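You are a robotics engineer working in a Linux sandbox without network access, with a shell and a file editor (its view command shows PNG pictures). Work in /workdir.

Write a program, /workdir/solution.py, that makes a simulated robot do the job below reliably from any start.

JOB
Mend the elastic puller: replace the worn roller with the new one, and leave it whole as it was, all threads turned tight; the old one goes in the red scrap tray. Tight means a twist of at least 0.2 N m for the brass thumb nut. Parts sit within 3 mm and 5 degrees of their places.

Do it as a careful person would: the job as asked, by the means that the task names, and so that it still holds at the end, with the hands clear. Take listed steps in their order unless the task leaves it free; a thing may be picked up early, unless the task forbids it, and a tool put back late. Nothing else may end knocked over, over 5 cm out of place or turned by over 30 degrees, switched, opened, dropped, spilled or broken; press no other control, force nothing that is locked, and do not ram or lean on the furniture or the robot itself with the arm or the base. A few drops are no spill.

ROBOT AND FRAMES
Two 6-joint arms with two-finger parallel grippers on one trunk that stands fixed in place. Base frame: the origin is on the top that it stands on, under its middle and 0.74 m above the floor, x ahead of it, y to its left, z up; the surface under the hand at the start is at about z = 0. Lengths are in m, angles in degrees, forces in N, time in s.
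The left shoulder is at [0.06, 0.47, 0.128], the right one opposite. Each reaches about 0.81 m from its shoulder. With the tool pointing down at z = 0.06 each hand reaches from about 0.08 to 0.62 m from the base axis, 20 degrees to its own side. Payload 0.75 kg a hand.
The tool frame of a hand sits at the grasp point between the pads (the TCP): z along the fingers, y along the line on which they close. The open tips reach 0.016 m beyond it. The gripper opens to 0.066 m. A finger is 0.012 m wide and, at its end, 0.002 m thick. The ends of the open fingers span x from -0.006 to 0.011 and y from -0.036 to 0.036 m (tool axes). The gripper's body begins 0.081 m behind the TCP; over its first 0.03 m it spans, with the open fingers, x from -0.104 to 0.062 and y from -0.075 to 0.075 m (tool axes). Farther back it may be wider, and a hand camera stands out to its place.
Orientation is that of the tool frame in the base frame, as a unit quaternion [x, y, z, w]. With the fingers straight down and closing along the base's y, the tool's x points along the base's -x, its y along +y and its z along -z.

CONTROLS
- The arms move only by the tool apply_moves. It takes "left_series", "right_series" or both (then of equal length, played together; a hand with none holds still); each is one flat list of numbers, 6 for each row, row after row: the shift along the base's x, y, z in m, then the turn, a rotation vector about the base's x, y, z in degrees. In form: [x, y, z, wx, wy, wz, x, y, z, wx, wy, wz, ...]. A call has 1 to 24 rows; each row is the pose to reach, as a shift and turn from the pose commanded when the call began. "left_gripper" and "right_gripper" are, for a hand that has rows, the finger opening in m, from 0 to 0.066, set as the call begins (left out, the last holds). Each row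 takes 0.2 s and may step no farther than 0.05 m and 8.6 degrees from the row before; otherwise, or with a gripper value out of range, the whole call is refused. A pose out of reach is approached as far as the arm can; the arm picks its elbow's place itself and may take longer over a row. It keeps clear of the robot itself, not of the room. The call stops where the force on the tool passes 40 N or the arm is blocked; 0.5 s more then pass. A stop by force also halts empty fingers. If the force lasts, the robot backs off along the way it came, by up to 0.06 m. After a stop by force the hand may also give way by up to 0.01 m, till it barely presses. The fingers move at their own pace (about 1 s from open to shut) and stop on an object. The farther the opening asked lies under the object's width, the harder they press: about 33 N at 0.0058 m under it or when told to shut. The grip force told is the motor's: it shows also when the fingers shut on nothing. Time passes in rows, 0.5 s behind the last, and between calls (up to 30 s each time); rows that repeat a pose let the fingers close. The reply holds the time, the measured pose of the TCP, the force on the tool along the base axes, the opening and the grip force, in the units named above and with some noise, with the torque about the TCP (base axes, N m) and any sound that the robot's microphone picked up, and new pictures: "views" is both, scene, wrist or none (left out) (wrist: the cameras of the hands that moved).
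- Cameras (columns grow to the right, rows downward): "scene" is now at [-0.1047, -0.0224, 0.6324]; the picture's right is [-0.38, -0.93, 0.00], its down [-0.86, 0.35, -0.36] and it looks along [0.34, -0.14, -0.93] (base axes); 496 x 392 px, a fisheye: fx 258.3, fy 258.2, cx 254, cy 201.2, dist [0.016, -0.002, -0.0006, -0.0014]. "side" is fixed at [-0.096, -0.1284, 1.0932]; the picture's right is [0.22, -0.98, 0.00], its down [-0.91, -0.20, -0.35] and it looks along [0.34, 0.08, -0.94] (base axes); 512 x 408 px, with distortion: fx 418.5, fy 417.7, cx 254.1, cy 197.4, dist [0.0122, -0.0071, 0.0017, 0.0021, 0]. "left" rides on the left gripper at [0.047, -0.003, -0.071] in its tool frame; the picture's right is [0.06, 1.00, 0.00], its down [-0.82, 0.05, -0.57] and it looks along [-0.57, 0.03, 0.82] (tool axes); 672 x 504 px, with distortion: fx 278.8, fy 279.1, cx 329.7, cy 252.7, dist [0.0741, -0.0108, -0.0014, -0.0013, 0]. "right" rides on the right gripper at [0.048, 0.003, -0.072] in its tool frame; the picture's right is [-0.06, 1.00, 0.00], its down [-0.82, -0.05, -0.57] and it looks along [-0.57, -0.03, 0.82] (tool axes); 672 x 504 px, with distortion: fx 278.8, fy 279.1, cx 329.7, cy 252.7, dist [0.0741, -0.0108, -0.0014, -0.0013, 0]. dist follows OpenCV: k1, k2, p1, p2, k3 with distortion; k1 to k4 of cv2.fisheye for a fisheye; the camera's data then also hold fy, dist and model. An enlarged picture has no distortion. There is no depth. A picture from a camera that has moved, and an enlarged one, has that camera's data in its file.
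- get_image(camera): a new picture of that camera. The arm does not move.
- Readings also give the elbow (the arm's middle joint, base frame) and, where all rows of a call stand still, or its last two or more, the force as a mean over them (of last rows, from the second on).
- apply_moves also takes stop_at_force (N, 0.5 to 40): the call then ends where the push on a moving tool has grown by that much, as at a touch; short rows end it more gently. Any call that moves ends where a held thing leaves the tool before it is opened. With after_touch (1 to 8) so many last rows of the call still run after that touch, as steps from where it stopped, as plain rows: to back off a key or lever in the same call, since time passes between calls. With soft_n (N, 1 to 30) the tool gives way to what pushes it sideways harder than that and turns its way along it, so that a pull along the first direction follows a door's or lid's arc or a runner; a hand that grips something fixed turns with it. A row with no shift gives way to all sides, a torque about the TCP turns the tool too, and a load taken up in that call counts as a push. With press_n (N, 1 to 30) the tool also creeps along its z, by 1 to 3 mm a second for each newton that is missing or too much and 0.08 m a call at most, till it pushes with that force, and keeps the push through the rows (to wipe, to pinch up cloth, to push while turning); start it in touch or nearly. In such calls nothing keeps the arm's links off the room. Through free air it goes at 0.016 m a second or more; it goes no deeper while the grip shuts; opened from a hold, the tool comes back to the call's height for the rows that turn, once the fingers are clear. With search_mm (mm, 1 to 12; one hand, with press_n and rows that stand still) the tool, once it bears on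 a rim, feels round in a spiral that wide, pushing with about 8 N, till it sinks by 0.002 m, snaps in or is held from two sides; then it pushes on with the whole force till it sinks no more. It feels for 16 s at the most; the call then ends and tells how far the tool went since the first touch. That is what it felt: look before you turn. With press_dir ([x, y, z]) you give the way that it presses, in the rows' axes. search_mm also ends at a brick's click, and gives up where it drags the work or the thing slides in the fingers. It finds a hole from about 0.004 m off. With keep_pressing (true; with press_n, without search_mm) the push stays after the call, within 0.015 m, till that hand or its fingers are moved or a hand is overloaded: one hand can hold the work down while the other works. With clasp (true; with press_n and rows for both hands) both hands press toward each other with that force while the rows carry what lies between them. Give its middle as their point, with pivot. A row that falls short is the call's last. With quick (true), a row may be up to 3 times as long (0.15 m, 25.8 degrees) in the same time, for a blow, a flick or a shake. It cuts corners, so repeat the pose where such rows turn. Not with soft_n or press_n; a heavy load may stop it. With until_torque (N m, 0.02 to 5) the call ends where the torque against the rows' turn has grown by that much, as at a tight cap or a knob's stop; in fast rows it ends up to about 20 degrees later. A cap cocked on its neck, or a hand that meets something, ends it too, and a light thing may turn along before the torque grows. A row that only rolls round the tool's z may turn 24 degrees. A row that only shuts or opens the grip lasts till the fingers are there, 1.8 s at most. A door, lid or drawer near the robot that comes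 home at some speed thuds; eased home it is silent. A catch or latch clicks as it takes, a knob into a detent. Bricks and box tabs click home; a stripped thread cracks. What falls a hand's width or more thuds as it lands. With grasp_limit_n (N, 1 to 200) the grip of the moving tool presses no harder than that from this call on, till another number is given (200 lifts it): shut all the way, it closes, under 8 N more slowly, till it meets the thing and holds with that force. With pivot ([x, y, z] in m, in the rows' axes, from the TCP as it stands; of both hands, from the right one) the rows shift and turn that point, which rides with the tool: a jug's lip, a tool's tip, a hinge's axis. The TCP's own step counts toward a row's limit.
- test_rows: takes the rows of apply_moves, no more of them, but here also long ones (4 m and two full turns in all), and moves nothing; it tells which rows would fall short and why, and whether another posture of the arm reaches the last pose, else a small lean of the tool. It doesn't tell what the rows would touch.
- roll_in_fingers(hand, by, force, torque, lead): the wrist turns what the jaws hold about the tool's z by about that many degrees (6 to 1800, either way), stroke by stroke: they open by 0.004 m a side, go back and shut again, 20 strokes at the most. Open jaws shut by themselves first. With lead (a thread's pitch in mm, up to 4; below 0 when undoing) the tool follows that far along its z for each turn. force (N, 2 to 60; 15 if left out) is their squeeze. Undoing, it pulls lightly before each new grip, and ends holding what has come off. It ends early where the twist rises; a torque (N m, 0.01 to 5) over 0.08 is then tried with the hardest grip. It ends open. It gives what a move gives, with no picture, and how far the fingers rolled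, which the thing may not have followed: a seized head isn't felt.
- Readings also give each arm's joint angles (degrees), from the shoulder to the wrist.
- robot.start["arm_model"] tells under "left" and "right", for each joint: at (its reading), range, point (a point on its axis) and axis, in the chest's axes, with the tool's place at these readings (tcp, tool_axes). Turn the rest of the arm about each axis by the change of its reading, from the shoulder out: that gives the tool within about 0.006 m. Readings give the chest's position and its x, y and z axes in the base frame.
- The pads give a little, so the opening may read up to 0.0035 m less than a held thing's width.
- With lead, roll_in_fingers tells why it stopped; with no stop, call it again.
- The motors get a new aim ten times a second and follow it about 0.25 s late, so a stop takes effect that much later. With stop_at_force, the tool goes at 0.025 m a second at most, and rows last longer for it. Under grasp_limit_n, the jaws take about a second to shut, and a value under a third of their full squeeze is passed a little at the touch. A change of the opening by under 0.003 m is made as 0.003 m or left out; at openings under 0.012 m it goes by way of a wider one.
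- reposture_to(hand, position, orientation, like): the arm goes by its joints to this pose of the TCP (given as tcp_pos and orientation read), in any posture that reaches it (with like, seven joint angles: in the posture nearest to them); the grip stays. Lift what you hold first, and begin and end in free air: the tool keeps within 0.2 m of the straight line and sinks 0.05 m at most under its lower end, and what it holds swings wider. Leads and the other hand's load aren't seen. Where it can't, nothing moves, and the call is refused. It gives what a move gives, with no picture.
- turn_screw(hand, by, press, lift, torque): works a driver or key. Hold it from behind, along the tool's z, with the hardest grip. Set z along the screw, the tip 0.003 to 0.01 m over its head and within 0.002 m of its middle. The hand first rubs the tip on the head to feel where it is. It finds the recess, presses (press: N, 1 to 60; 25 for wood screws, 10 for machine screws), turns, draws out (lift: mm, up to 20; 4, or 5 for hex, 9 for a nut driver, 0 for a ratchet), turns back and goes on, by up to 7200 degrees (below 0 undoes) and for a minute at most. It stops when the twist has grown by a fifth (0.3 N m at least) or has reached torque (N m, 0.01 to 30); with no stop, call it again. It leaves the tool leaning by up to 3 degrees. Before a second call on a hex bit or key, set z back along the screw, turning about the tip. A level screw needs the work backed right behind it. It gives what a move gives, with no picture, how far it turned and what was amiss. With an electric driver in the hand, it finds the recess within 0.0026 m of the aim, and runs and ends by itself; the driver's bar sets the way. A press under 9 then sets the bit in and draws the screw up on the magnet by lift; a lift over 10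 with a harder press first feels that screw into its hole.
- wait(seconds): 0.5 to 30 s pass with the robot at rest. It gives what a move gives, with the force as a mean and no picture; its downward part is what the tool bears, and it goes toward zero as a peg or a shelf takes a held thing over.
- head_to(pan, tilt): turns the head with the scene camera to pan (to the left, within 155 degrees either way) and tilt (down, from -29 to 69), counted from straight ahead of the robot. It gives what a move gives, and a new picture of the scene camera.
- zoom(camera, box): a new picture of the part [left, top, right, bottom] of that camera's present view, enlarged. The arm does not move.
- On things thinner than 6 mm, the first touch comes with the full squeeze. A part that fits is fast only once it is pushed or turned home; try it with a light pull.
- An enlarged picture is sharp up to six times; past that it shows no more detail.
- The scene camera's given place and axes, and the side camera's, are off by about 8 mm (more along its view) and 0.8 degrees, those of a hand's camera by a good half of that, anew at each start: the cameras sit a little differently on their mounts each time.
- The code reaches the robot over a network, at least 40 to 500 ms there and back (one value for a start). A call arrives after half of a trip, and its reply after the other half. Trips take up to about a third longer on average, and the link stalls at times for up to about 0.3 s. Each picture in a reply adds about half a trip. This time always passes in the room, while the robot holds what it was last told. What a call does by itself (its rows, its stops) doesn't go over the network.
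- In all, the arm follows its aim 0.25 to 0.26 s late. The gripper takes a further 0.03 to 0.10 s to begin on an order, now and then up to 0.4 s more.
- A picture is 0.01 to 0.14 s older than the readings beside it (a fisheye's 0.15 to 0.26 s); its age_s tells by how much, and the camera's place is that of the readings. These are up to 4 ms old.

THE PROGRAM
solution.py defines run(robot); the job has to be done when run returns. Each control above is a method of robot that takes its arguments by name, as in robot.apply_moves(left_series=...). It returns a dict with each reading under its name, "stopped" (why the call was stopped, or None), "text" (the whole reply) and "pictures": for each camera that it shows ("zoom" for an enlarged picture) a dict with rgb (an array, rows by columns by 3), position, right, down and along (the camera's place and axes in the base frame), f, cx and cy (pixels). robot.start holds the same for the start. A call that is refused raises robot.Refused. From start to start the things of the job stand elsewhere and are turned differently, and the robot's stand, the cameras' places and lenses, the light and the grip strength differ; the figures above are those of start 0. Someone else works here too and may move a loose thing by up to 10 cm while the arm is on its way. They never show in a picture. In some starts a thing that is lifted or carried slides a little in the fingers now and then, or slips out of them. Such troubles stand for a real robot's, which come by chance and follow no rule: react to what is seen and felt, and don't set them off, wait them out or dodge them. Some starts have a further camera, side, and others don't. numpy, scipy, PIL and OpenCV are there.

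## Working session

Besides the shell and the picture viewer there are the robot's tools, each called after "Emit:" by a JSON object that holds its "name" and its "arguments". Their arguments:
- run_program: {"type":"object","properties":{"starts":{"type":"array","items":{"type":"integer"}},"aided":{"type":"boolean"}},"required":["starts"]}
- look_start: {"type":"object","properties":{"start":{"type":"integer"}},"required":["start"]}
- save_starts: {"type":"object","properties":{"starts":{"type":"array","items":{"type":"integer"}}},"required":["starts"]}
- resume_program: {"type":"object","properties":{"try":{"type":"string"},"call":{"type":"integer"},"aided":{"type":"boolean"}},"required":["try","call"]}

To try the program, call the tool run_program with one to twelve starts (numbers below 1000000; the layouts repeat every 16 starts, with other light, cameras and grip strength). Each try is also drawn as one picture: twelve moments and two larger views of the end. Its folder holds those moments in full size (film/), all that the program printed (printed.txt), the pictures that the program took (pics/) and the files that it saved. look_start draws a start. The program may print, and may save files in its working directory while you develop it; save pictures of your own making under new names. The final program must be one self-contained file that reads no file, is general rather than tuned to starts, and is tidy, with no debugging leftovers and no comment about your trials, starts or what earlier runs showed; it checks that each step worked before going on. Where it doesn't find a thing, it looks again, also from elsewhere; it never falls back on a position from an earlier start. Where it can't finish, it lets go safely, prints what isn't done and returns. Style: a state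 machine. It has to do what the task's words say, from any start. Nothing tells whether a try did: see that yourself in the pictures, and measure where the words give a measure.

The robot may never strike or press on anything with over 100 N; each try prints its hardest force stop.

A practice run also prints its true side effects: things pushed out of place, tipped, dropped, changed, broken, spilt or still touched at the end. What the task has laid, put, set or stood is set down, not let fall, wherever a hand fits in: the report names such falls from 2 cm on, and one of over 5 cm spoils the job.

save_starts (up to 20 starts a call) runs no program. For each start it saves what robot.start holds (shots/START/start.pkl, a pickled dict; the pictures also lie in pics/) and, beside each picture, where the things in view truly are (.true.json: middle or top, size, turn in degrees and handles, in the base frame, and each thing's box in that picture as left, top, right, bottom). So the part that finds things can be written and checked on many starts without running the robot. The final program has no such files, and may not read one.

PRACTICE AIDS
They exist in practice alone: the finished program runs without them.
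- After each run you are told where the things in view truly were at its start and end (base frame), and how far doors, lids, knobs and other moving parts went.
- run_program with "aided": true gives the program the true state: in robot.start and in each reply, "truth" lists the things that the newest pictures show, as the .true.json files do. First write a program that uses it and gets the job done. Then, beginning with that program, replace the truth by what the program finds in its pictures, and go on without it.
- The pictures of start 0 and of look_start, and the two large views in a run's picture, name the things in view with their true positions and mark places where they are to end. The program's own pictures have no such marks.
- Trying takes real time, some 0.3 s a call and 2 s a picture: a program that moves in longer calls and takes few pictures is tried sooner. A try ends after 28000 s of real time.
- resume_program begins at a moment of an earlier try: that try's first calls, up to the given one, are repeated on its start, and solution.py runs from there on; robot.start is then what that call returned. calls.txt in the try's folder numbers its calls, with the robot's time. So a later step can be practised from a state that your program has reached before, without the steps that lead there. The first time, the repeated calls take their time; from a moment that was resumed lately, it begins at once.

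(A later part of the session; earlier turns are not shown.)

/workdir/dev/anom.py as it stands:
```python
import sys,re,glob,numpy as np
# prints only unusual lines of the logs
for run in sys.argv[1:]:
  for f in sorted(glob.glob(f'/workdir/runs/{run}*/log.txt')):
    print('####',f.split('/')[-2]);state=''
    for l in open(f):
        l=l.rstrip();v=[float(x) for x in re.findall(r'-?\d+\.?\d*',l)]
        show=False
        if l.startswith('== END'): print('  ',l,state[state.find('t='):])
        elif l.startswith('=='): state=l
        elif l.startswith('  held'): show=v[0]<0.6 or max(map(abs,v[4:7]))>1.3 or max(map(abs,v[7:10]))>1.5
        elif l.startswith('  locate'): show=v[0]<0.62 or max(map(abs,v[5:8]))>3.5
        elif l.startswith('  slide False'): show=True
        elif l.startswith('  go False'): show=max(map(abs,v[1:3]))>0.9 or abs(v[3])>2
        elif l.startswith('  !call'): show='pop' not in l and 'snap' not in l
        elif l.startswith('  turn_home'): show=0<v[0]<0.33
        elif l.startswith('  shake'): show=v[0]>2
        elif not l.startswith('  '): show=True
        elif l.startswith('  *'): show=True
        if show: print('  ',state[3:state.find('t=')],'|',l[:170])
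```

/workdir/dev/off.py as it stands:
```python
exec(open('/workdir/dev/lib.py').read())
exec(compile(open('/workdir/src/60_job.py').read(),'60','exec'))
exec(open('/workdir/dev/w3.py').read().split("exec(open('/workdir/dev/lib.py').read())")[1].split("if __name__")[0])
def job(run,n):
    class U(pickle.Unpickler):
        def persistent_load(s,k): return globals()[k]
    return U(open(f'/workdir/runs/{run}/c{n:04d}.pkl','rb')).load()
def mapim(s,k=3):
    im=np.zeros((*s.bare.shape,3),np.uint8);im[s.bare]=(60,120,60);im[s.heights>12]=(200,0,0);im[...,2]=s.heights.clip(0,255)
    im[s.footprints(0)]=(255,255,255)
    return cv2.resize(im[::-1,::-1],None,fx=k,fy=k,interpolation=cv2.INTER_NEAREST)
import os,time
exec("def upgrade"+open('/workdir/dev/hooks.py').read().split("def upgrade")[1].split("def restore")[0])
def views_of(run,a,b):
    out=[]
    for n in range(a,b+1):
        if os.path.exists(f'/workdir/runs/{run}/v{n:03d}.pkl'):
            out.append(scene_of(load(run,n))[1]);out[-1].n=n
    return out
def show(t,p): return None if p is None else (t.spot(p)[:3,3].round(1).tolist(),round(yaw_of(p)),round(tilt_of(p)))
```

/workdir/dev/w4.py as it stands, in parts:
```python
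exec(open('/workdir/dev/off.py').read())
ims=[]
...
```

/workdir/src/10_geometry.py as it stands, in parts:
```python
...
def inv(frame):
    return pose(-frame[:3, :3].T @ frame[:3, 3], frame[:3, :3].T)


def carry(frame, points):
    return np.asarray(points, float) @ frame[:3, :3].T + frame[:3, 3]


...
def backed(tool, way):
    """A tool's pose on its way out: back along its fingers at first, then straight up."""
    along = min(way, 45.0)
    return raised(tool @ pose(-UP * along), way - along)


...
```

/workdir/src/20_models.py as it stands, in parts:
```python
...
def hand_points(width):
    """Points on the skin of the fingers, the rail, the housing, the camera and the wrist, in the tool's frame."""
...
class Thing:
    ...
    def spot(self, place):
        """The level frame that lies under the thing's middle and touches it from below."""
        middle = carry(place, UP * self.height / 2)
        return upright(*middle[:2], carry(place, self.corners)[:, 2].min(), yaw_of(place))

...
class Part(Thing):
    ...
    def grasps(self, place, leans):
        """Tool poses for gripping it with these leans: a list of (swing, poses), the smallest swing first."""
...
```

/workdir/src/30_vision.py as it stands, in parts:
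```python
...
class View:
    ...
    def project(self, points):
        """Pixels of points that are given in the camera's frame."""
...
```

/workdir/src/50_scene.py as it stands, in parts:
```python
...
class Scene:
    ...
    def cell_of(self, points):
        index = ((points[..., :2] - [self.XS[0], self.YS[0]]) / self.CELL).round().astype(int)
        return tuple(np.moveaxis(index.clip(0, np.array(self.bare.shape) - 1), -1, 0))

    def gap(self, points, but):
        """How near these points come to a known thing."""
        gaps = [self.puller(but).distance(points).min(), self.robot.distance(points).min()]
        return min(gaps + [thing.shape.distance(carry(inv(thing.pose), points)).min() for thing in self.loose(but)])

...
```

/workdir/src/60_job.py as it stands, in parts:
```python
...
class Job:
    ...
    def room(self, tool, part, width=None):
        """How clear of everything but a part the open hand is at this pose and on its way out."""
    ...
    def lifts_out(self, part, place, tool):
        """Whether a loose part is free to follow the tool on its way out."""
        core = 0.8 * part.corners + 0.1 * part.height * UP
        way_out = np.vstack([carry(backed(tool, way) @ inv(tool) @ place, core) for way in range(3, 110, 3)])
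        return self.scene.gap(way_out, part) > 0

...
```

View /tmp/m.png

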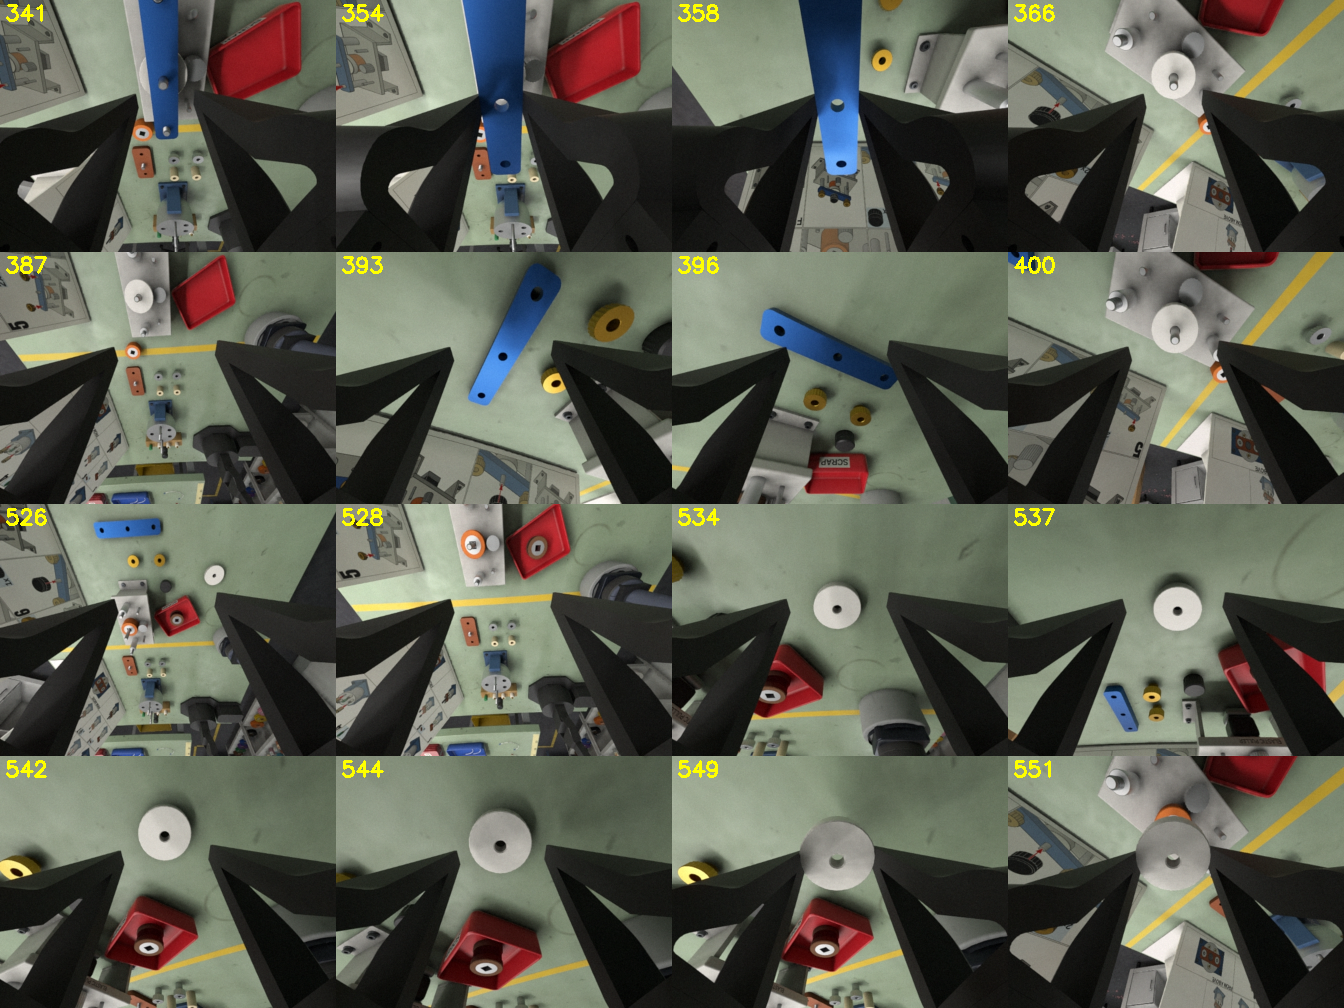

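```bash
cd /workdir && for s in 201 204 209; do python3 dev/anom.py 032_start$s | cut -c1-175 | head -42; done
```

```text
#### 032_start201
   412 put_on new roller  | * CHAOS drop new roller put_on [-40.23  84.07 180.64]
   412 put_on new roller  |   !call 414 apply_moves ['heard: thud'] None
   412 put_on new roller  | put_on: dropped on purpose
   445 examine new roller  | examine: the new roller is not where it seemed to be
   477 examine new roller  | examine: the new roller is not where it seemed to be
   511 examine new roller  | examine: the new roller is not where it seemed to be
   558 examine new roller  | examine: the new roller is not where it seemed to be
   606 examine new roller  | examine: the new roller is not where it seemed to be
   656 examine new roller  | examine: the new roller is not where it seemed to be
   706 examine new roller  | examine: the new roller is not where it seemed to be
   756 examine new roller  | examine: the new roller is not where it seemed to be
   806 examine new roller  | examine: the new roller is not where it seemed to be
   854 examine new roller  | examine: the new roller is not where it seemed to be
   902 examine new roller  | examine: the new roller is not where it seemed to be
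   952 examine new roller  | examine: the new roller is not where it seemed to be
   1002 examine new roller  | examine: the new roller is not where it seemed to be
   1052 examine new roller  | examine: the new roller is not where it seemed to be
   1102 examine new roller  | examine: the new roller is not where it seemed to be
   1152 examine new roller  | examine: the new roller is not where it seemed to be
   1202 examine new roller  |   * examined new roller False
   1202 examine new roller  | examine: the new roller is not where it seemed to be
   1254 examine new roller  | examine: the new roller is not where it seemed to be
   1304 examine new roller  | examine: the new roller is not where it seemed to be
   1354 examine new roller  | examine: the new roller is not where it seemed to be
   1362 report new roller  | Not done: the new roller is not fast in its place; the flange is not fast in its place; the bridge is not fast in its place; the right thumb nut i
   == END 1362 setbacks 21 t=3367 real 3717
#### 032_start204
   184 take_off left thumb nut  |   go False 13 [0.76 1.03 0.64]
   327 set_down bridge  | * CHAOS drop bridge set_down [ -8.1  -86.13 181.51]
   327 set_down bridge  | set_down: dropped on purpose
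   364 examine left thumb nut  |   * examined left thumb nut (array([  21.38, -157.8 ,    0.  ]), 'tilt 59 yaw -83')
   411 set_down flange  | * CHAOS drop flange set_down [ -1.84  -2.75 176.32]
   411 set_down flange  | set_down: dropped on purpose
   1240 report flange  | Not done: the new roller is not fast in its place; the flange is not fast in its place; the bridge is not fast in its place; the right thumb nut is no
   == END 1240 setbacks 2 t=3622 real 3576
#### 032_start209
   296 set_down bridge  | * CHAOS drop bridge set_down [ -14.69 -138.14  184.64]
   296 set_down bridge  |   !call 298 apply_moves ['heard: thud'] None
   296 set_down bridge  | set_down: dropped on purpose
   325 examine right thumb nut  |   * examined right thumb nut (array([ -14.22, -153.34,    0.  ]), 'tilt 90 yaw -58')
   437 put_on new roller  | * CHAOS drop new roller put_on [ 50.   124.15 116.42]
   437 put_on new roller  | put_on: dropped on purpose
   711 put_on left thumb nut  | * CHAOS drop left thumb nut put_on [ -1.47  43.91 180.65]
   711 put_on left thumb nut  | put_on: dropped on purpose
   742 examine left thumb nut  |   * examined left thumb nut False
   750 examine left thumb nut  |   * examined left thumb nut False
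   757 examine left thumb nut  |   * examined left thumb nut False
   764 examine left thumb nut  |   * examined left thumb nut False
   764 examine left thumb nut  | examine: the left thumb nut is not where it seemed to be
   811 examine left thumb nut  |   * examined left thumb nut False
   818 examine left thumb nut  |   * examined left thumb nut False
   827 examine left thumb nut  |   * examined left thumb nut False
   827 examine left thumb nut  | examine: the left thumb nut is not where it seemed to be
   876 examine left thumb nut  |   * examined left thumb nut False
   884 examine left thumb nut  |   * examined left thumb nut False
   891 examine left thumb nut  |   * examined left thumb nut False
   897 examine left thumb nut  |   * examined left thumb nut False
   897 examine left thumb nut  | examine: the left thumb nut is not where it seemed to be
   946 examine left thumb nut  |   * examined left thumb nut False
   953 examine left thumb nut  |   * examined left thumb nut False
   960 examine left thumb nut  |   * examined left thumb nut False
   967 examine left thumb nut  |   * examined left thumb nut False
   967 examine left thumb nut  | examine: the left thumb nut is not where it seemed to be
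   1016 examine left thumb nut  |   * examined left thumb nut False
   1024 examine left thumb nut  |   * examined left thumb nut False
   1031 examine left thumb nut  |   * examined left thumb nut False
   1037 examine left thumb nut  |   * examined left thumb nut False
   1037 examine left thumb nut  | examine: the left thumb nut is not where it seemed to be
   1086 examine left thumb nut  |   * examined left thumb nut False
   1094 examine left thumb nut  |   * examined left thumb nut False
   1101 examine left thumb nut  |   * examined left thumb nut False
   1107 examine left thumb nut  |   * examined left thumb nut False
   1107 examine left thumb nut  | examine: the left thumb nut is not where it seemed to be
   1157 examine left thumb nut  |   * examined left thumb nut False
   1165 examine left thumb nut  |   * examined left thumb nut False
   1172 examine left thumb nut  |   * examined left thumb nut False
   1178 examine left thumb nut  |   * examined left thumb nut False
```

```bash
cd /workdir && grep -n "found\|^==" runs/032_start201/log.txt | sed -n '/ 41[0-9] /,$p' | head -12 | cut -c1-420; echo; grep "found\|^==" runs/032_start204/log.txt | sed -n '/ 411 /,$p' | head -16 | cut -c1-420; echo;  grep "found\|^==" runs/032_start209/log.txt | sed -n '/ 711 /,$p' | head -14 | cut -c1-420; python3 -c "
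import cv2,numpy as np,glob
ims=[]
for s in (201,203,204,209):
    f=cv2.imread(f'runs/032_start{s}/film.png');ims.append(f[600:1000,60:580])
cv2.imwrite('/tmp/m.png',np.vstack([np.hstack(ims[:2]),np.hstack(ims[2:])]))"
```

```text
167:== 412 choose new roller t=782 real 962
168:== 412 put_on new roller t=782 real 962
172:== 415 recover new roller t=789 real 968
178:== 424 choose new roller t=806 real 983
179:== 424 survey new roller t=806 real 983
188:  found [('scrap tray', array([-149.,  -24.,    0.]), 18, 'tilt 0', False, 0), ('hand wheel', array([ -59., -135.,    0.]), -90, 'tilt 0', np.True_, 0), ('right thumb nut', array([-107., -100.,    0.]), 165, 'tilt 0', np.True_, 0), ('left thumb nut', array([  12., -138.,    0.]), 44, 'tilt 0', np.True_, 0), ('bridge', array([ -24., -197.,    0.]), -90, 'tilt 0', np.True_, 0), ('flange', array([-143., -149.,    0.
189:== 441 choose new roller t=844 real 1033
190:== 441 examine new roller t=844 real 1033
191:== 443 choose new roller t=858 real 1041
192:== 443 examine new roller t=858 real 1041
193:== 445 choose new roller t=861 real 1043
194:== 445 examine new roller t=861 real 1043

== 411 choose flange t=938 real 1190
== 411 set_down flange t=938 real 1190
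== 414 recover flange t=944 real 1195
== 423 choose flange t=962 real 1209
== 423 survey flange t=962 real 1209
  found [('scrap tray', array([-127.,  -45.,    0.]), -18, 'tilt 0', False, 0), ('hand wheel', array([ -77., -218.,    0.]), 48, 'tilt 0', True, 0), ('right thumb nut', array([ -33., -133.,   -2.]), -175, 'tilt 24', False, 3), ('left thumb nut', array([  18., -147.,    0.]), -85, 'tilt 0', True, 0), ('bridge', array([  44., -177.,    0.]), -24, 'tilt 0', True, 0), ('flange', array([-147.,  -44.,   -1.]), -65, 'tilt 1
== 440 choose flange t=1003 real 1353
== 440 examine right thumb nut t=1003 real 1353
== 448 choose right thumb nut t=1052 real 1386
== 448 examine flange t=1052 real 1386
== 455 choose flange t=1075 real 1405
== 455 pick_up flange t=1075 real 1405
== 455 drag flange t=1075 real 1407
== 464 choose flange t=1107 real 1432
== 464 examine flange t=1107 real 1432
== 471 choose flange t=1126 real 1452

== 711 choose left thumb nut t=1378 real 1664
== 711 put_on left thumb nut t=1378 real 1664
== 715 recover left thumb nut t=1390 real 1675
== 725 choose left thumb nut t=1412 real 1693
== 725 survey left thumb nut t=1412 real 1693
  found [('scrap tray', array([-124.,   18.,    0.]), 30, 'tilt 0', False, 0), ('hand wheel', array([-94., -75.,   0.]), 120, 'tilt 0', np.True_, 0), ('left thumb nut', array([-135.,   44.,    0.]), 162, 'tilt 101', False, 3), ('worn roller', array([-126.,   13.,    4.]), 6, 'tilt 3', False, 3)]
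== 742 choose left thumb nut t=1450 real 1764
== 742 examine left thumb nut t=1450 real 1764
== 750 choose left thumb nut t=1495 real 1798
== 750 examine left thumb nut t=1495 real 1798
== 757 choose left thumb nut t=1517 real 1818
== 757 examine left thumb nut t=1517 real 1818
== 764 choose left thumb nut t=1536 real 1838
== 764 examine left thumb nut t=1536 real 1838
```

View /tmp/m.png

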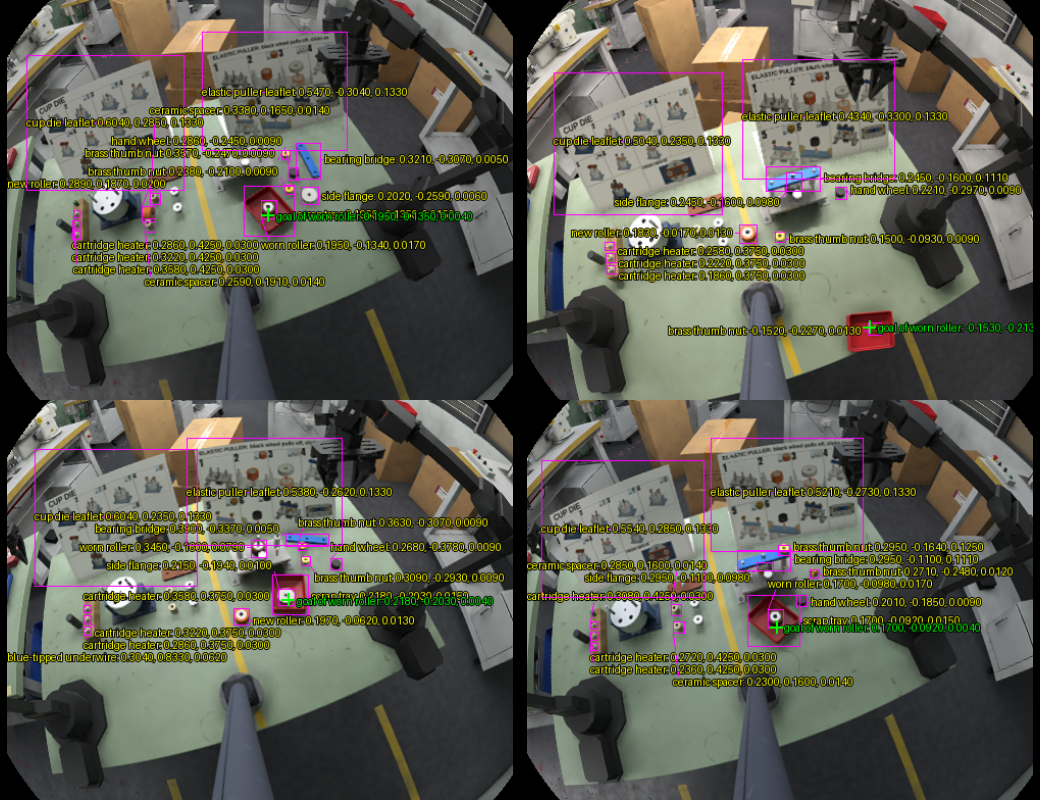

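```bash
cd /workdir && for f in runs/0{1[5-9],2,3}*/log.txt; do awk -v f=$f '/^==/{s=$0} /look /{l=$0} /left the tool/&&!/!call/{print f, s, "|", substr($0,1,60)} /SLID/{print f, s, "SLID"}' $f; done | cut -c6-150 | head -70
```

```text
022_start24/log.txt == 454 pick_up bridge t=864 real 943 | pick_up: a move was stopped: stopped in row 5 (right hand): 
022_start28/log.txt == 271 take_off bridge t=550 real 629 | take_off: a move was stopped: stopped in row 5 (right hand):
022_start29/log.txt == 593 recover left thumb nut t=1105 real 1239 SLID
022_start29/log.txt == 621 put_on left thumb nut t=1153 real 1300 SLID
022_start29/log.txt == 774 pick_up hand wheel t=1414 real 1604 SLID
025_start100/log.txt == 147 set_down right thumb nut t=287 real 378 | set_down: a move was stopped: stopped in row 11 (right hand)
025_start100/log.txt == 337 set_down flange t=638 real 757 SLID
025_start100/log.txt == 422 pick_up flange t=784 real 932 SLID
025_start106/log.txt == 143 set_down right thumb nut t=295 real 372 | set_down: a move was stopped: stopped in row 7 (right hand):
025_start106/log.txt == 291 set_down bridge t=594 real 678 | set_down: a move was stopped: stopped in row 3 (right hand):
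025_start108/log.txt == 305 set_down flange t=602 real 718 SLID
025_start108/log.txt == 388 pick_up flange t=752 real 886 SLID
025_start96/log.txt == 484 pick_up flange t=1017 real 1291 SLID
025_start98/log.txt == 260 set_down left thumb nut t=500 real 584 | set_down: a move was stopped: stopped in row 10 (right hand)
029_start99/log.txt == 396 pick_up new roller t=759 real 69 SLID
029_start99/log.txt == 408 set_down new roller t=790 real 93 SLID
030_start100/log.txt == 379 undersides new roller t=711 real 0 SLID
031_start100/log.txt == 379 undersides new roller t=711 real 0 SLID
031_start100/log.txt == 379 undersides new roller t=711 real 0 SLID
032_start200/log.txt == 356 pick_up left thumb nut t=773 real 1053 SLID
032_start200/log.txt == 813 pick_up left thumb nut t=1647 real 1963 SLID
032_start200/log.txt == 897 put_on left thumb nut t=1813 real 2135 SLID
032_start200/log.txt == 903 recover left thumb nut t=1829 real 2154 SLID
032_start202/log.txt == 58 set_down hand wheel t=132 real 190 SLID
032_start202/log.txt == 170 take_off left thumb nut t=334 real 480 SLID
032_start205/log.txt == 429 take_off flange t=936 real 1112 SLID
032_start205/log.txt == 444 set_down flange t=967 real 1139 SLID
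032_start208/log.txt == 395 pick_up left thumb nut t=890 real 1099 SLID
032_start208/log.txt == 570 pick_up flange t=1232 real 1411 SLID
032_start209/log.txt == 1938 set_down left thumb nut t=5381 real 6258 SLID
032_start210/log.txt == 515 pick_up bridge t=1053 real 1245 | pick_up: a move was stopped: stopped in row 5 (right hand): 
032_start210/log.txt == 627 pick_up right thumb nut t=1341 real 1574 | pick_up: a move was stopped: stopped in row 6 (right hand): 
032_start210/log.txt == 886 pick_up left thumb nut t=1894 real 2167 | pick_up: a move was stopped: stopped in row 9 (right hand): 
032_start211/log.txt == 159 set_down right thumb nut t=318 real 461 | set_down: a move was stopped: stopped in row 14 (right hand)
```

```bash
cd /workdir && cat > /tmp/a.py <<'E'
exec(open('/workdir/dev/off.py').read())
vs=views_of('032_start209',726,742)+views_of('032_start209',765,811)[:14]
print([v.n for v in vs])
ims=[cv2.putText(cv2.resize(v.rgb[:,:,::-1].copy(),(336,252)),str(v.n),(5,20),0,.7,(0,255,255),2) for v in vs[:7]+vs[-7:]]
ims+=[ims[0]*0]*2
cv2.imwrite('/tmp/m.png',np.vstack([np.hstack(ims[i:i+4]) for i in range(0,16,4)]))
E
python3 /tmp/a.py; cat dev/lib.py
```

```text
[729, 731, 733, 735, 738, 740, 742, 768, 770, 776, 779, 783, 785, 787, 789, 792, 794, 796, 798, 800, 802]
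import sys,pickle,glob
for f in ['src/10_geometry.py','src/20_models.py','src/30_vision.py','src/40_arm.py','src/50_scene.py','dev/bundle.py','dev/viz.py']:
    exec(compile(open('/workdir/'+f).read(),f,'exec'))
np.set_printoptions(linewidth=200,precision=2,suppress=True)
def load(run,n):
    d=pickle.load(open(f'/workdir/runs/{run}/v{n:03d}.pkl','rb'))
    rgb=cv2.imread(f'/workdir/runs/{run}/v{n:03d}.png')[:,:,::-1].copy()
    d['view']=View(dict(rgb=rgb,position=[0,0,0],right=[1,0,0],down=[0,1,0],along=[0,0,1],**d['lens']));return d
```

View /tmp/m.png

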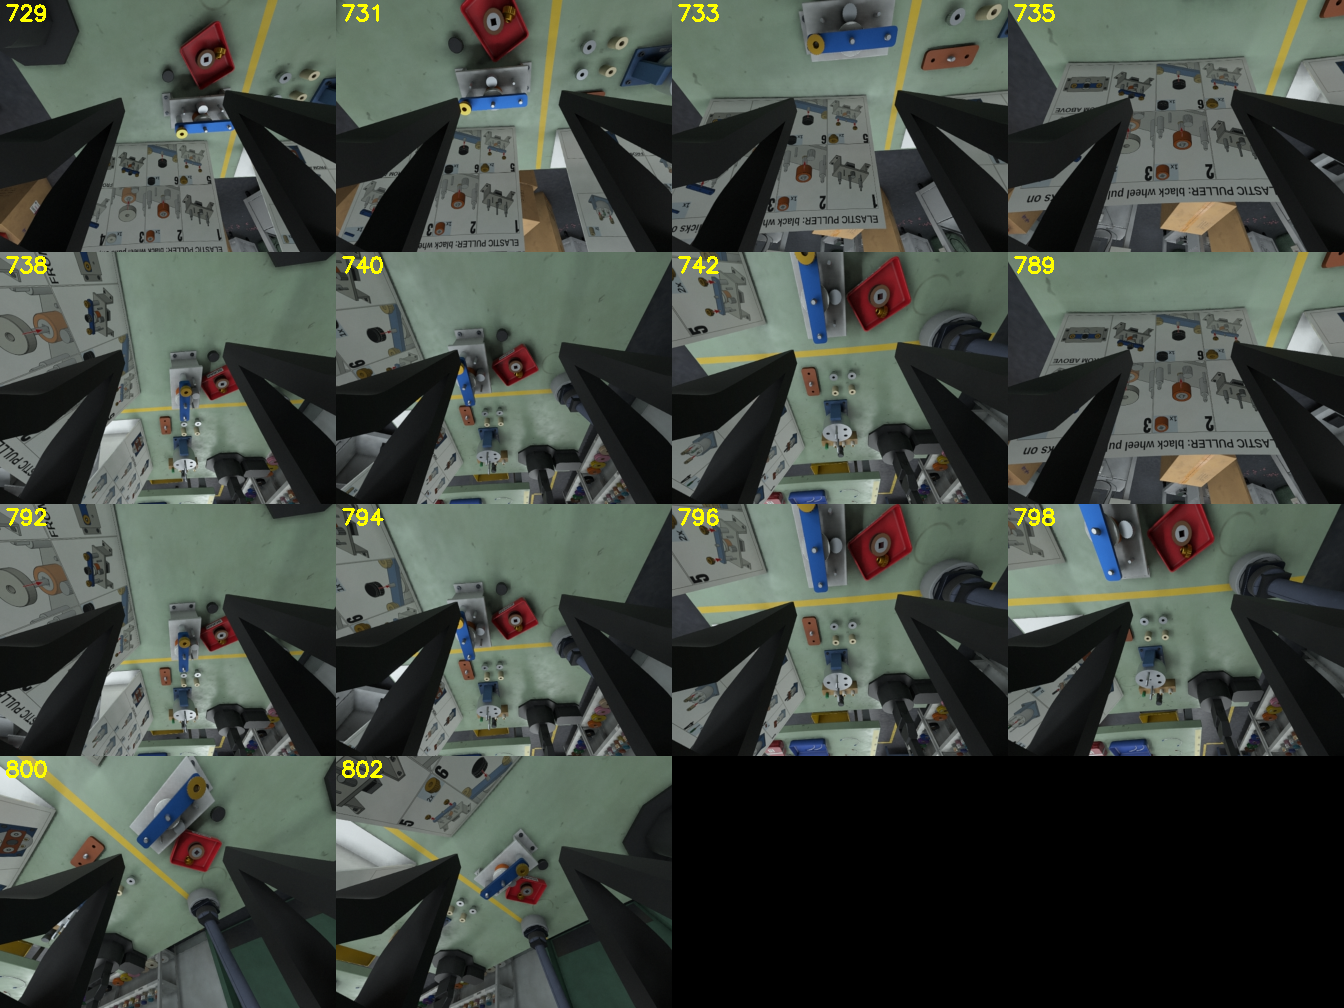

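```bash
cd /workdir && grep "found\|^==\|examined\|look" runs/032_start209/log.txt | sed -n '/== 742 /,/== 765 /p' | cut -c1-150 | head -24; python3 dev/anom.py 032_start209 | tail -22 | cut -c1-170; cat > /tmp/a.py <<'E'
exec(open('/workdir/dev/off.py').read())
vs=views_of('032_start209',743,764)
print([v.n for v in vs])
ims=[]
for v in vs[:6]:
    px=v.project(carry(inv(v.camera),[[-130,35,15]]))[0].astype(int)
    x0,y0=np.clip(px-80,0,[672-160,504-160])
    ims.append(cv2.putText(cv2.resize(v.rgb[y0:y0+160,x0:x0+160,::-1].copy(),(400,400),interpolation=cv2.INTER_CUBIC),str(v.n),(5,20),0,.7,(0,255,255),2))
ims+=[ims[0]*0]*(6-len(ims))
cv2.imwrite('/tmp/m.png',np.vstack([np.hstack(ims[i:i+3]) for i in range(0,6,3)]))
E
python3 /tmp/a.py
```

```text
== 742 choose left thumb nut t=1450 real 1764
== 742 examine left thumb nut t=1450 real 1764
  look 747 0.00 n0 res [-0. -0.  0.] at [-154.42   35.02   73.84] yaw 30
  look 750 0.00 n0 res [-0.  0.  0.] at [-114.17   43.38   73.06] yaw 180
  * examined left thumb nut False
== 750 choose left thumb nut t=1495 real 1798
== 750 examine left thumb nut t=1495 real 1798
  look 755 0.80 n709 res [ 0.09 -0.02  0.09] at [-57.71  -5.87 179.39] yaw 60
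  look 757 0.72 n402 res [-0.19 -0.03 -0.22] at [-31.51   2.97 178.83] yaw 150
  * examined left thumb nut False
== 757 choose left thumb nut t=1517 real 1818
== 757 examine left thumb nut t=1517 real 1818
  look 761 0.74 n400 res [ 0.14  0.05 -0.16] at [-49.12  44.23 135.25] yaw 60
  look 764 0.54 n238 res [ 0.08 -0.28  0.02] at [-23.04  50.22 133.51] yaw 150
  * examined left thumb nut False
== 764 choose left thumb nut t=1536 real 1838
== 764 examine left thumb nut t=1536 real 1838
  look 768 0.81 n587 res [0.02 0.09 0.07] at [-31.71  17.08 172.82] yaw 60
  look 770 0.87 n647 res [ 0.32 -0.28 -0.14] at [-42.32  44.22 169.21] yaw -30
  * examined left thumb nut False
== 770 recover left thumb nut t=1555 real 1857
  look 776 0.79 n367 res [-0.17  0.   -0.19] at [  1.13  51.8  183.76] yaw 40
  look 779 0.76 n434 res [-0.33 -0.32 -0.12] at [  2.1   53.81 186.85] yaw 140
== 779 choose left thumb nut t=1577 real 1873
   1654 examine left thumb nut  |   * examined left thumb nut (array([-98.92,  44.88,   4.  ]), 'tilt 62 yaw 35')
   1662 pick_up left thumb nut  |   locate left thumb nut 0.51 n69 [-106.34   40.57   11.22] d [-0.89  0.18  0.  ] yaw 31.7
   1662 pick_up left thumb nut  | pick_up: the left thumb nut is not where it was
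   1710 examine left thumb nut  |   * examined left thumb nut False
   1717 examine left thumb nut  |   * examined left thumb nut (array([-98.8 ,  44.82,   4.  ]), 'tilt 60 yaw 35')
   1725 pick_up left thumb nut  |   locate left thumb nut 0.50 n66 [-106.03   40.54   10.93] d [-0.74  0.08  0.  ] yaw 33.8
   1725 pick_up left thumb nut  | pick_up: the left thumb nut is not where it was
   1772 examine left thumb nut  |   * examined left thumb nut False
   1779 examine left thumb nut  |   * examined left thumb nut (array([-98.88,  44.93,   4.  ]), 'tilt 61 yaw 35')
   1787 pick_up left thumb nut  |   locate left thumb nut 0.56 n75 [-105.46   40.06   11.1 ] d [-0.1  -0.41  0.  ] yaw 35.6
   1787 pick_up left thumb nut  | pick_up: the left thumb nut is not where it was
   1835 examine left thumb nut  |   * examined left thumb nut False
   1842 examine left thumb nut  |   * examined left thumb nut False
   1848 examine left thumb nut  |   * examined left thumb nut False
   1856 examine left thumb nut  |   * examined left thumb nut False
   1856 examine left thumb nut  | examine: the left thumb nut is not where it seemed to be
   1905 examine left thumb nut  |   * examined left thumb nut False
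   1912 examine left thumb nut  |   * examined left thumb nut False
   1918 examine left thumb nut  |   * examined left thumb nut (array([-98.66,  44.79,   4.  ]), 'tilt 60 yaw 33')
   1938 set_down left thumb nut  |   * SLID
   1955 report left thumb nut  | Not done: the left thumb nut is not fast in its place; the hand wheel is not fast in its place; the worn roller is not in the scrap tray.
   == END 1955 setbacks 20 t=5417 real 6285
[747, 750, 755, 757, 761, 764]
```

View /tmp/m.png

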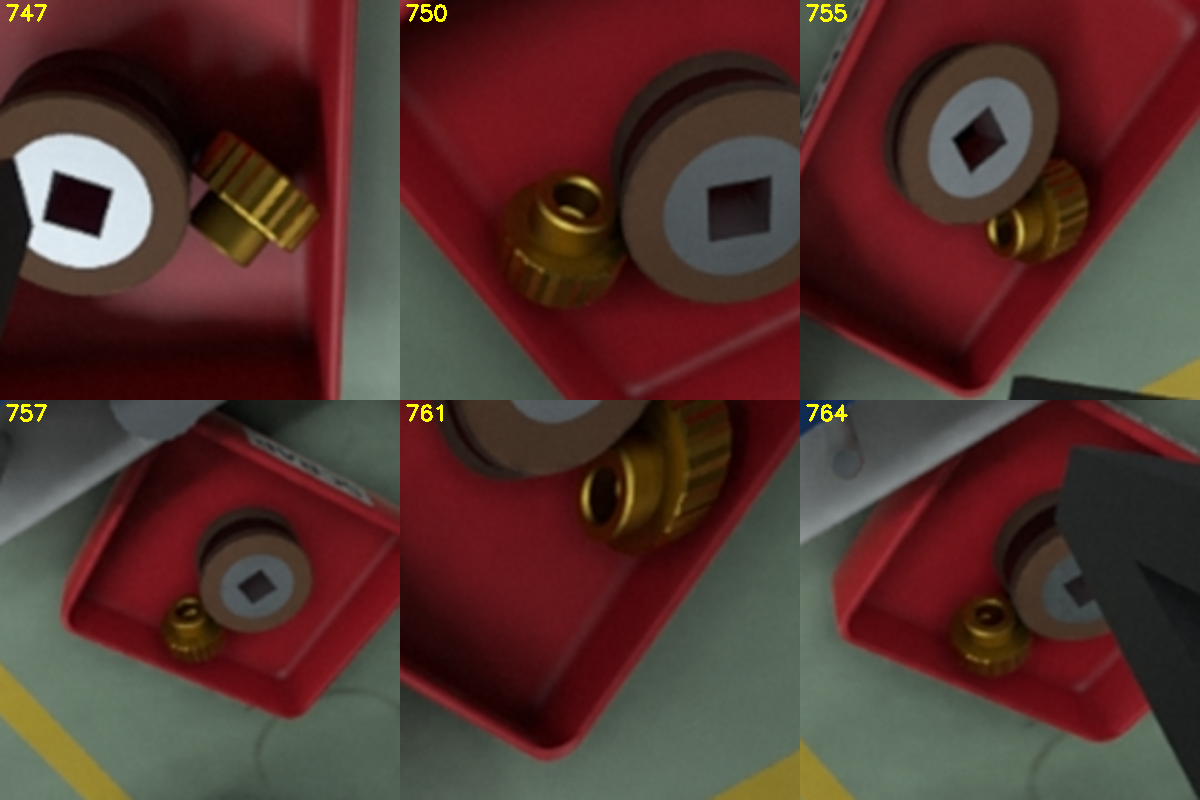

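```bash
cd /workdir && grep "^==.*drag" runs/032_start203/log.txt | awk '{printf "%s ",$2}'; echo; grep "^==.*drag" runs/032_start204/log.txt | awk '{printf "%s ",$2}'; echo; cat > /tmp/a.py <<'E'
exec(open('/workdir/dev/off.py').read())
import re
for run,ns in (('032_start203',(0,1,3,6,12,16)),('032_start204',(0,1,2,10,30))):
  calls=[int(l.split()[1]) for l in open(f'runs/{run}/log.txt') if l.startswith('==') and ' drag ' in l]
  for k in ns:
    j=job(run,calls[k]);s=j.scene;p=j.part
    rel=inv(s.tray.pose)@p.spot(p.pose)
    print(run,calls[k],show(p,p.pose),'tray',show(s.tray,s.tray.pose),'rel',rel[:2,3])
    for swing,tools in p.grasps(p.pose,j.LEANS):
        rooms=np.array([j.room(t,p) for t in tools]);i=rooms.argmax();t=tools[i]
        skin=hand_points(p.opening);w=np.vstack([carry(backed(t,way),skin) for way in (0,8,20,32,45,70,110)])
        h=s.heights[s.cell_of(w)]
        print('   swing',swing,'best %.1f'%rooms.max(),'gap %.1f'%s.gap(w,p),'map %.1f'%np.where(h>12,.45*(w[:,2]-h),99).min(),'lifts',j.lifts_out(p,p.pose,t),'unreach',(rooms==-99).sum(),len(rooms))
E
python3 /tmp/a.py
```

```text
320 512 526 541 555 619 632 645 659 724 791 857 875 892 907 924 989 1055 1121 1185 1251 1314 1377 1395 1417 1433 1450 1465 1480 
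372 455 471 486 503 519 536 551 568 584 600 615 629 644 661 678 695 709 725 739 754 770 786 804 819 834 851 866 881 895 911 926 940 959 973 988 1006 1019 1038 1055 1071 1086 1105 1120 1135 1149 1163 1177 1191 1205 1221 
032_start203 320 ([-201.3, -77.3, 4.0], 130, 87) tray ([-175.9, -44.4, 0.0], 77, 0) rel [-37.87  17.18]
   swing 40 best -99.0 gap -1.3 map 72.3 lifts False unreach 1 1
   swing 50 best -1.3 gap -1.3 map 33.9 lifts True unreach 0 1
   swing 55 best -1.1 gap -1.1 map 99.0 lifts True unreach 0 2
   swing 70 best -1.3 gap -1.3 map 99.0 lifts True unreach 0 2
   swing 85 best -0.7 gap -0.7 map 99.0 lifts True unreach 0 2
   swing 100 best -1.2 gap -1.2 map 99.0 lifts True unreach 0 2
   swing 115 best -1.2 gap -1.2 map 99.0 lifts True unreach 0 2
   swing 120 best -1.3 gap -1.3 map 99.0 lifts False unreach 0 1
   swing 130 best -1.3 gap -1.3 map 99.0 lifts False unreach 0 1
032_start203 512 ([-181.0, -51.5, 4.0], 31, 60) tray ([-139.3, -37.6, 0.0], 44, 0) rel [-39.58  19.11]
   swing 15 best -1.3 gap -1.3 map 13.1 lifts True unreach 0 1
   swing 25 best -8.5 gap -8.5 map 11.4 lifts True unreach 0 1
   swing 30 best -1.2 gap -1.2 map 35.4 lifts True unreach 0 2
   swing 45 best -0.7 gap -0.7 map 99.0 lifts True unreach 0 2
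   swing 60 best -1.2 gap -1.2 map 99.0 lifts True unreach 0 2
   swing 75 best -1.1 gap -1.1 map 99.0 lifts False unreach 0 2
   swing 90 best -1.3 gap -1.3 map 99.0 lifts False unreach 0 2
   swing 95 best -1.2 gap -1.2 map 99.0 lifts False unreach 0 1
   swing 105 best -1.2 gap -1.2 map 72.4 lifts False unreach 0 1
032_start203 541 ([-167.5, -39.6, 4.0], 32, 180) tray ([-142.4, -38.1, 0.0], 44, 0) rel [-19.05  16.46]
   swing 135 best 0.2 gap 0.2 map 99.0 lifts True unreach 8 24
   swing 145 best -0.6 gap -0.6 map 99.0 lifts True unreach 3 24
   swing 150 best 2.0 gap 2.0 map 37.5 lifts True unreach 10 48
   swing 165 best 2.0 gap 2.0 map 99.0 lifts True unreach 7 48
   swing 180 best 1.2 gap 1.2 map 99.0 lifts True unreach 3 24
032_start203 632 ([-140.1, -81.8, 4.0], 32, 180) tray ([-119.3, -74.9, 0.0], 49, 0) rel [-18.81  11.19]
   swing 135 best 0.0 gap 0.0 map 99.0 lifts True unreach 8 24
   swing 145 best 0.2 gap 0.2 map 99.0 lifts True unreach 3 24
   swing 150 best 2.0 gap 2.0 map 99.0 lifts True unreach 11 48
   swing 165 best 2.0 gap 2.0 map 99.0 lifts True unreach 7 48
   swing 180 best 2.0 gap 2.0 map 99.0 lifts True unreach 3 24
032_start203 875 ([-123.9, -63.3, 4.0], 153, 180) tray ([-130.8, -53.8, 0.0], 73, 0) rel [-7.12 -9.37]
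   swing 135 best 2.0 gap 2.0 map 99.0 lifts True unreach 8 24
   swing 145 best 2.0 gap 2.0 map 99.0 lifts True unreach 3 24
   swing 150 best 2.0 gap 2.0 map 99.0 lifts True unreach 11 48
   swing 165 best 2.0 gap 2.0 map 99.0 lifts True unreach 6 48
   swing 180 best 2.0 gap 2.0 map 99.0 lifts True unreach 3 24
032_start203 989 ([-198.5, -46.8, 4.0], 28, 180) tray ([-203.8, -36.5, 0.0], 72, 0) rel [-8.23 -8.25]
   swing 135 best 2.0 gap 2.0 map 71.4 lifts True unreach 9 24
   swing 145 best 2.0 gap 2.0 map 99.0 lifts True unreach 3 24
   swing 150 best 2.0 gap 2.0 map 99.0 lifts True unreach 10 48
   swing 165 best 2.0 gap 2.0 map 99.0 lifts True unreach 6 48
   swing 180 best 2.0 gap 2.0 map 99.0 lifts True unreach 3 24
032_start204 372 ([21.4, -157.8, 0.0], -83, 59) tray ([-127.4, -46.1, 0.0], -20, 0) rel [178.07 -53.79]
   swing 15 best -6.4 gap -2.2 map -6.4 lifts True unreach 0 1
   swing 25 best -2.1 gap -2.1 map -0.7 lifts True unreach 0 1
   swing 30 best -2.0 gap -2.0 map 6.7 lifts True unreach 0 2
   swing 45 best -1.3 gap -1.3 map 21.7 lifts True unreach 0 2
   swing 60 best -0.2 gap -0.2 map 31.7 lifts True unreach 0 2
   swing 75 best -1.2 gap -1.2 map 36.0 lifts True unreach 0 2
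   swing 90 best -3.0 gap -3.0 map 99.0 lifts True unreach 0 2
   swing 95 best -11.7 gap -11.7 map 99.0 lifts True unreach 0 1
   swing 105 best -6.9 gap -6.9 map 99.0 lifts True unreach 0 1
032_start204 455 ([-146.7, -46.6, 4.0], 41, 0) tray ([-127.4, -44.8, 0.0], -19, 0) rel [-17.73  -7.88]
   swing 0 best 0.7 gap 0.7 map 99.0 lifts True unreach 3 24
   swing 15 best 2.0 gap 2.0 map 99.0 lifts True unreach 6 48
   swing 30 best 1.1 gap 1.1 map 99.0 lifts True unreach 10 48
   swing 35 best -0.8 gap -0.8 map 99.0 lifts False unreach 2 24
   swing 45 best -0.8 gap -0.8 map 99.0 lifts False unreach 10 24
032_start204 471 ([-122.6, -48.2, 4.0], -8, 0) tray ([-127.6, -44.2, 0.0], -19, 0) rel [ 6.   -2.15]
   swing 0 best 2.0 gap 2.0 map 99.0 lifts True unreach 3 24
   swing 15 best 2.0 gap 2.0 map 99.0 lifts True unreach 7 48
   swing 30 best 2.0 gap 2.0 map 99.0 lifts True unreach 10 48
   swing 35 best -0.1 gap -0.1 map 99.0 lifts True unreach 3 24
   swing 45 best -0.4 gap -0.4 map 99.0 lifts True unreach 10 24
032_start204 600 ([-123.7, -47.4, 4.0], -125, 0) tray ([-127.5, -43.8, 0.0], -19, 0) rel [ 4.8  -2.16]
   swing 0 best 2.0 gap 2.0 map 99.0 lifts True unreach 3 24
   swing 15 best 2.0 gap 2.0 map 99.0 lifts True unreach 6 48
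   swing 30 best 2.0 gap 2.0 map 99.0 lifts True unreach 10 48
   swing 35 best 0.5 gap 0.5 map 99.0 lifts True unreach 3 24
   swing 45 best -0.4 gap -0.4 map 99.0 lifts True unreach 10 24
032_start204 911 ([-116.0, -45.7, 4.0], -149, 0) tray ([-127.5, -43.2, 0.0], -19, 0) rel [11.78  1.3 ]
   swing 0 best 2.0 gap 2.0 map 99.0 lifts True unreach 3 24
   swing 15 best 2.0 gap 2.0 map 99.0 lifts True unreach 7 48
   swing 30 best 2.0 gap 2.0 map 99.0 lifts True unreach 10 48
   swing 35 best -0.0 gap -0.0 map 99.0 lifts True unreach 3 24
   swing 45 best -0.4 gap -0.4 map 99.0 lifts True unreach 10 24
```

```bash
cd /workdir && sed -n '/== 312 examine/,/== 366 /p' runs/032_start203/log.txt | cut -c1-140 | grep -v choose | head -48; cat > /tmp/a.py <<'E'
exec(open('/workdir/dev/off.py').read())
vs=views_of('032_start203',313,382)
print([v.n for v in vs])
vs=vs[:6]+[v for v in vs if v.n>360][:6]
ims=[cv2.putText(cv2.resize(v.rgb[:,:,::-1].copy(),(336,252)),str(v.n),(5,20),0,.7,(0,255,255),2) for v in vs]
cv2.imwrite('/tmp/m.png',np.vstack([np.hstack(ims[i:i+4]) for i in range(0,12,4)]))
E
python3 /tmp/a.py
```

```text
== 312 examine left thumb nut t=717 real 954
  look 317 0.00 n0 res [-0. -0.  0.] at [-195.44  -90.75   75.54] yaw 120
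  look 320 0.00 n0 res [-0. -0. -0.] at [-222.84  -87.3    70.14] yaw 30
  locate scrap tray 0.87 n64 [-175.91  -44.38    0.  ] d [1.19 1.84 0.  ] yaw 76.8
  * examined left thumb nut (array([-201.28,  -77.33,    4.  ]), 'tilt 87 yaw 130')
== 320 pick_up left thumb nut t=738 real 981
== 320 drag left thumb nut t=738 real 982
  push [-189.48  -47.47   45.26] F[-1.1 -4.5  7.3] T-0.02 w6.6 g0
== 327 examine left thumb nut t=766 real 1002
  look 331 0.00 n0 res [-0. -0. -0.] at [-194.29  -80.62   75.59] yaw 90
  look 334 0.00 n0 res [-0.  0.  0.] at [-170.07  -63.32   75.11] yaw 180
  locate scrap tray 0.45 n55 [-171.24  -45.46    0.  ] d [ 4.67 -1.08  0.  ] yaw 76.9
  * examined left thumb nut (array([-190.49,  -51.81,    4.  ]), 'tilt 86 yaw 130')
== 334 pick_up left thumb nut t=785 real 1023
  look 340 0.00 n0 res [-0.  0.  0.] at [-172.22  -73.48   63.96] yaw -50
  locate left thumb nut 0.66 n109 [-185.36  -59.42   16.05] d [-0.66 -0.74  0.  ] yaw 129.3
  look 342 0.00 n0 res [-0.  0.  0.] at [-180.95  -65.84   44.4 ] yaw -50
  locate left thumb nut 0.61 n74 [-185.55  -58.62   16.05] d [-0.19  0.8   0.  ] yaw 131.6
  push [-187.12  -46.38   40.66] F[ 1.6 -7.8 23.7] T0.21 w37.4 g1
  go True 11 [ 0.48  0.12 -0.27]
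pick_up: the fingers missed the left thumb nut
== 354 recover left thumb nut t=832 real 1057
  shake 0.0 [-177.34  -72.55  168.97] F[-1.  -0.3 -2.3] T-0.05 w37.0 g0
  look 362 0.84 n383 res [ 0.   -0.01  0.1 ] at [  1.36  54.87 181.37] yaw 40
  lift left thumb nut None
  look 365 0.86 n475 res [ 0.02 -0.02 -0.16] at [ -0.65  53.83 183.71] yaw 140
  lift left thumb nut None
== 365 survey left thumb nut t=860 real 1081
  look 369 0.86 n747 res [ 0.06 -0.01  0.24] at [-92.06 -29.57 308.72] yaw 1
  look 371 0.85 n762 res [ 0.18 -0.01  0.14] at [-22.67  81.76 302.68] yaw 0
  look 373 0.74 n183 res [-0.06  0.08 -0.08] at [ 81.01  31.28 305.81] yaw -0
  push [170.61 -52.74 300.92] F[11.7  7.7  8.8] T0.07 w66.0 g0
  look 375 0.00 n0 res [ 0. -0.  0.] at [170.77 -53.18 301.  ] yaw 1
  look 378 0.70 n575 res [0.01 0.16 0.16] at [  87.14 -168.42  308.69] yaw 90
  look 380 0.82 n730 res [ 0.13 -0.02  0.25] at [-42.23 -98.41 305.19] yaw 91
  look 382 0.83 n249 res [ 0.19 -0.26 -0.27] at [ 20.23  75.06 302.26] yaw 90
  found [('scrap tray', array([-141.,  -39.,    0.]), 44, 'tilt 0', False, 0), ('hand wheel', array([ -24., -138.,    0.]), -165, 'tilt 0', 
== 382 examine left thumb nut t=902 real 1147
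  look 386 0.88 n661 res [-0.02  0.15  0.16] at [-54.67   8.67 186.96] yaw 60
  look 388 0.85 n475 res [-0.07 -0.01 -0.25] at [-26.33  17.51 183.15] yaw 150
  * examined left thumb nut False
== 388 examine left thumb nut t=938 real 1174
  look 392 0.73 n62 res [0.02 0.05 0.12] at [-95.95 107.12  76.38] yaw 90
  look 395 0.77 n62 res [-0.05  0.59 -0.05] at [-114.98  125.02   77.64] yaw -0
  * examined left thumb nut False
== 395 examine left thumb nut t=960 real 1194
  look 399 0.82 n363 res [-0.01 -0.02  0.07] at [-80.72  44.96 138.11] yaw 60
  look 402 0.79 n195 res [ 0.06 -0.05 -0.16] at [-53.59  52.27 137.45] yaw 150
[317, 320, 331, 334, 340, 342, 362, 365, 369, 371, 373, 375, 378, 380, 382]
```

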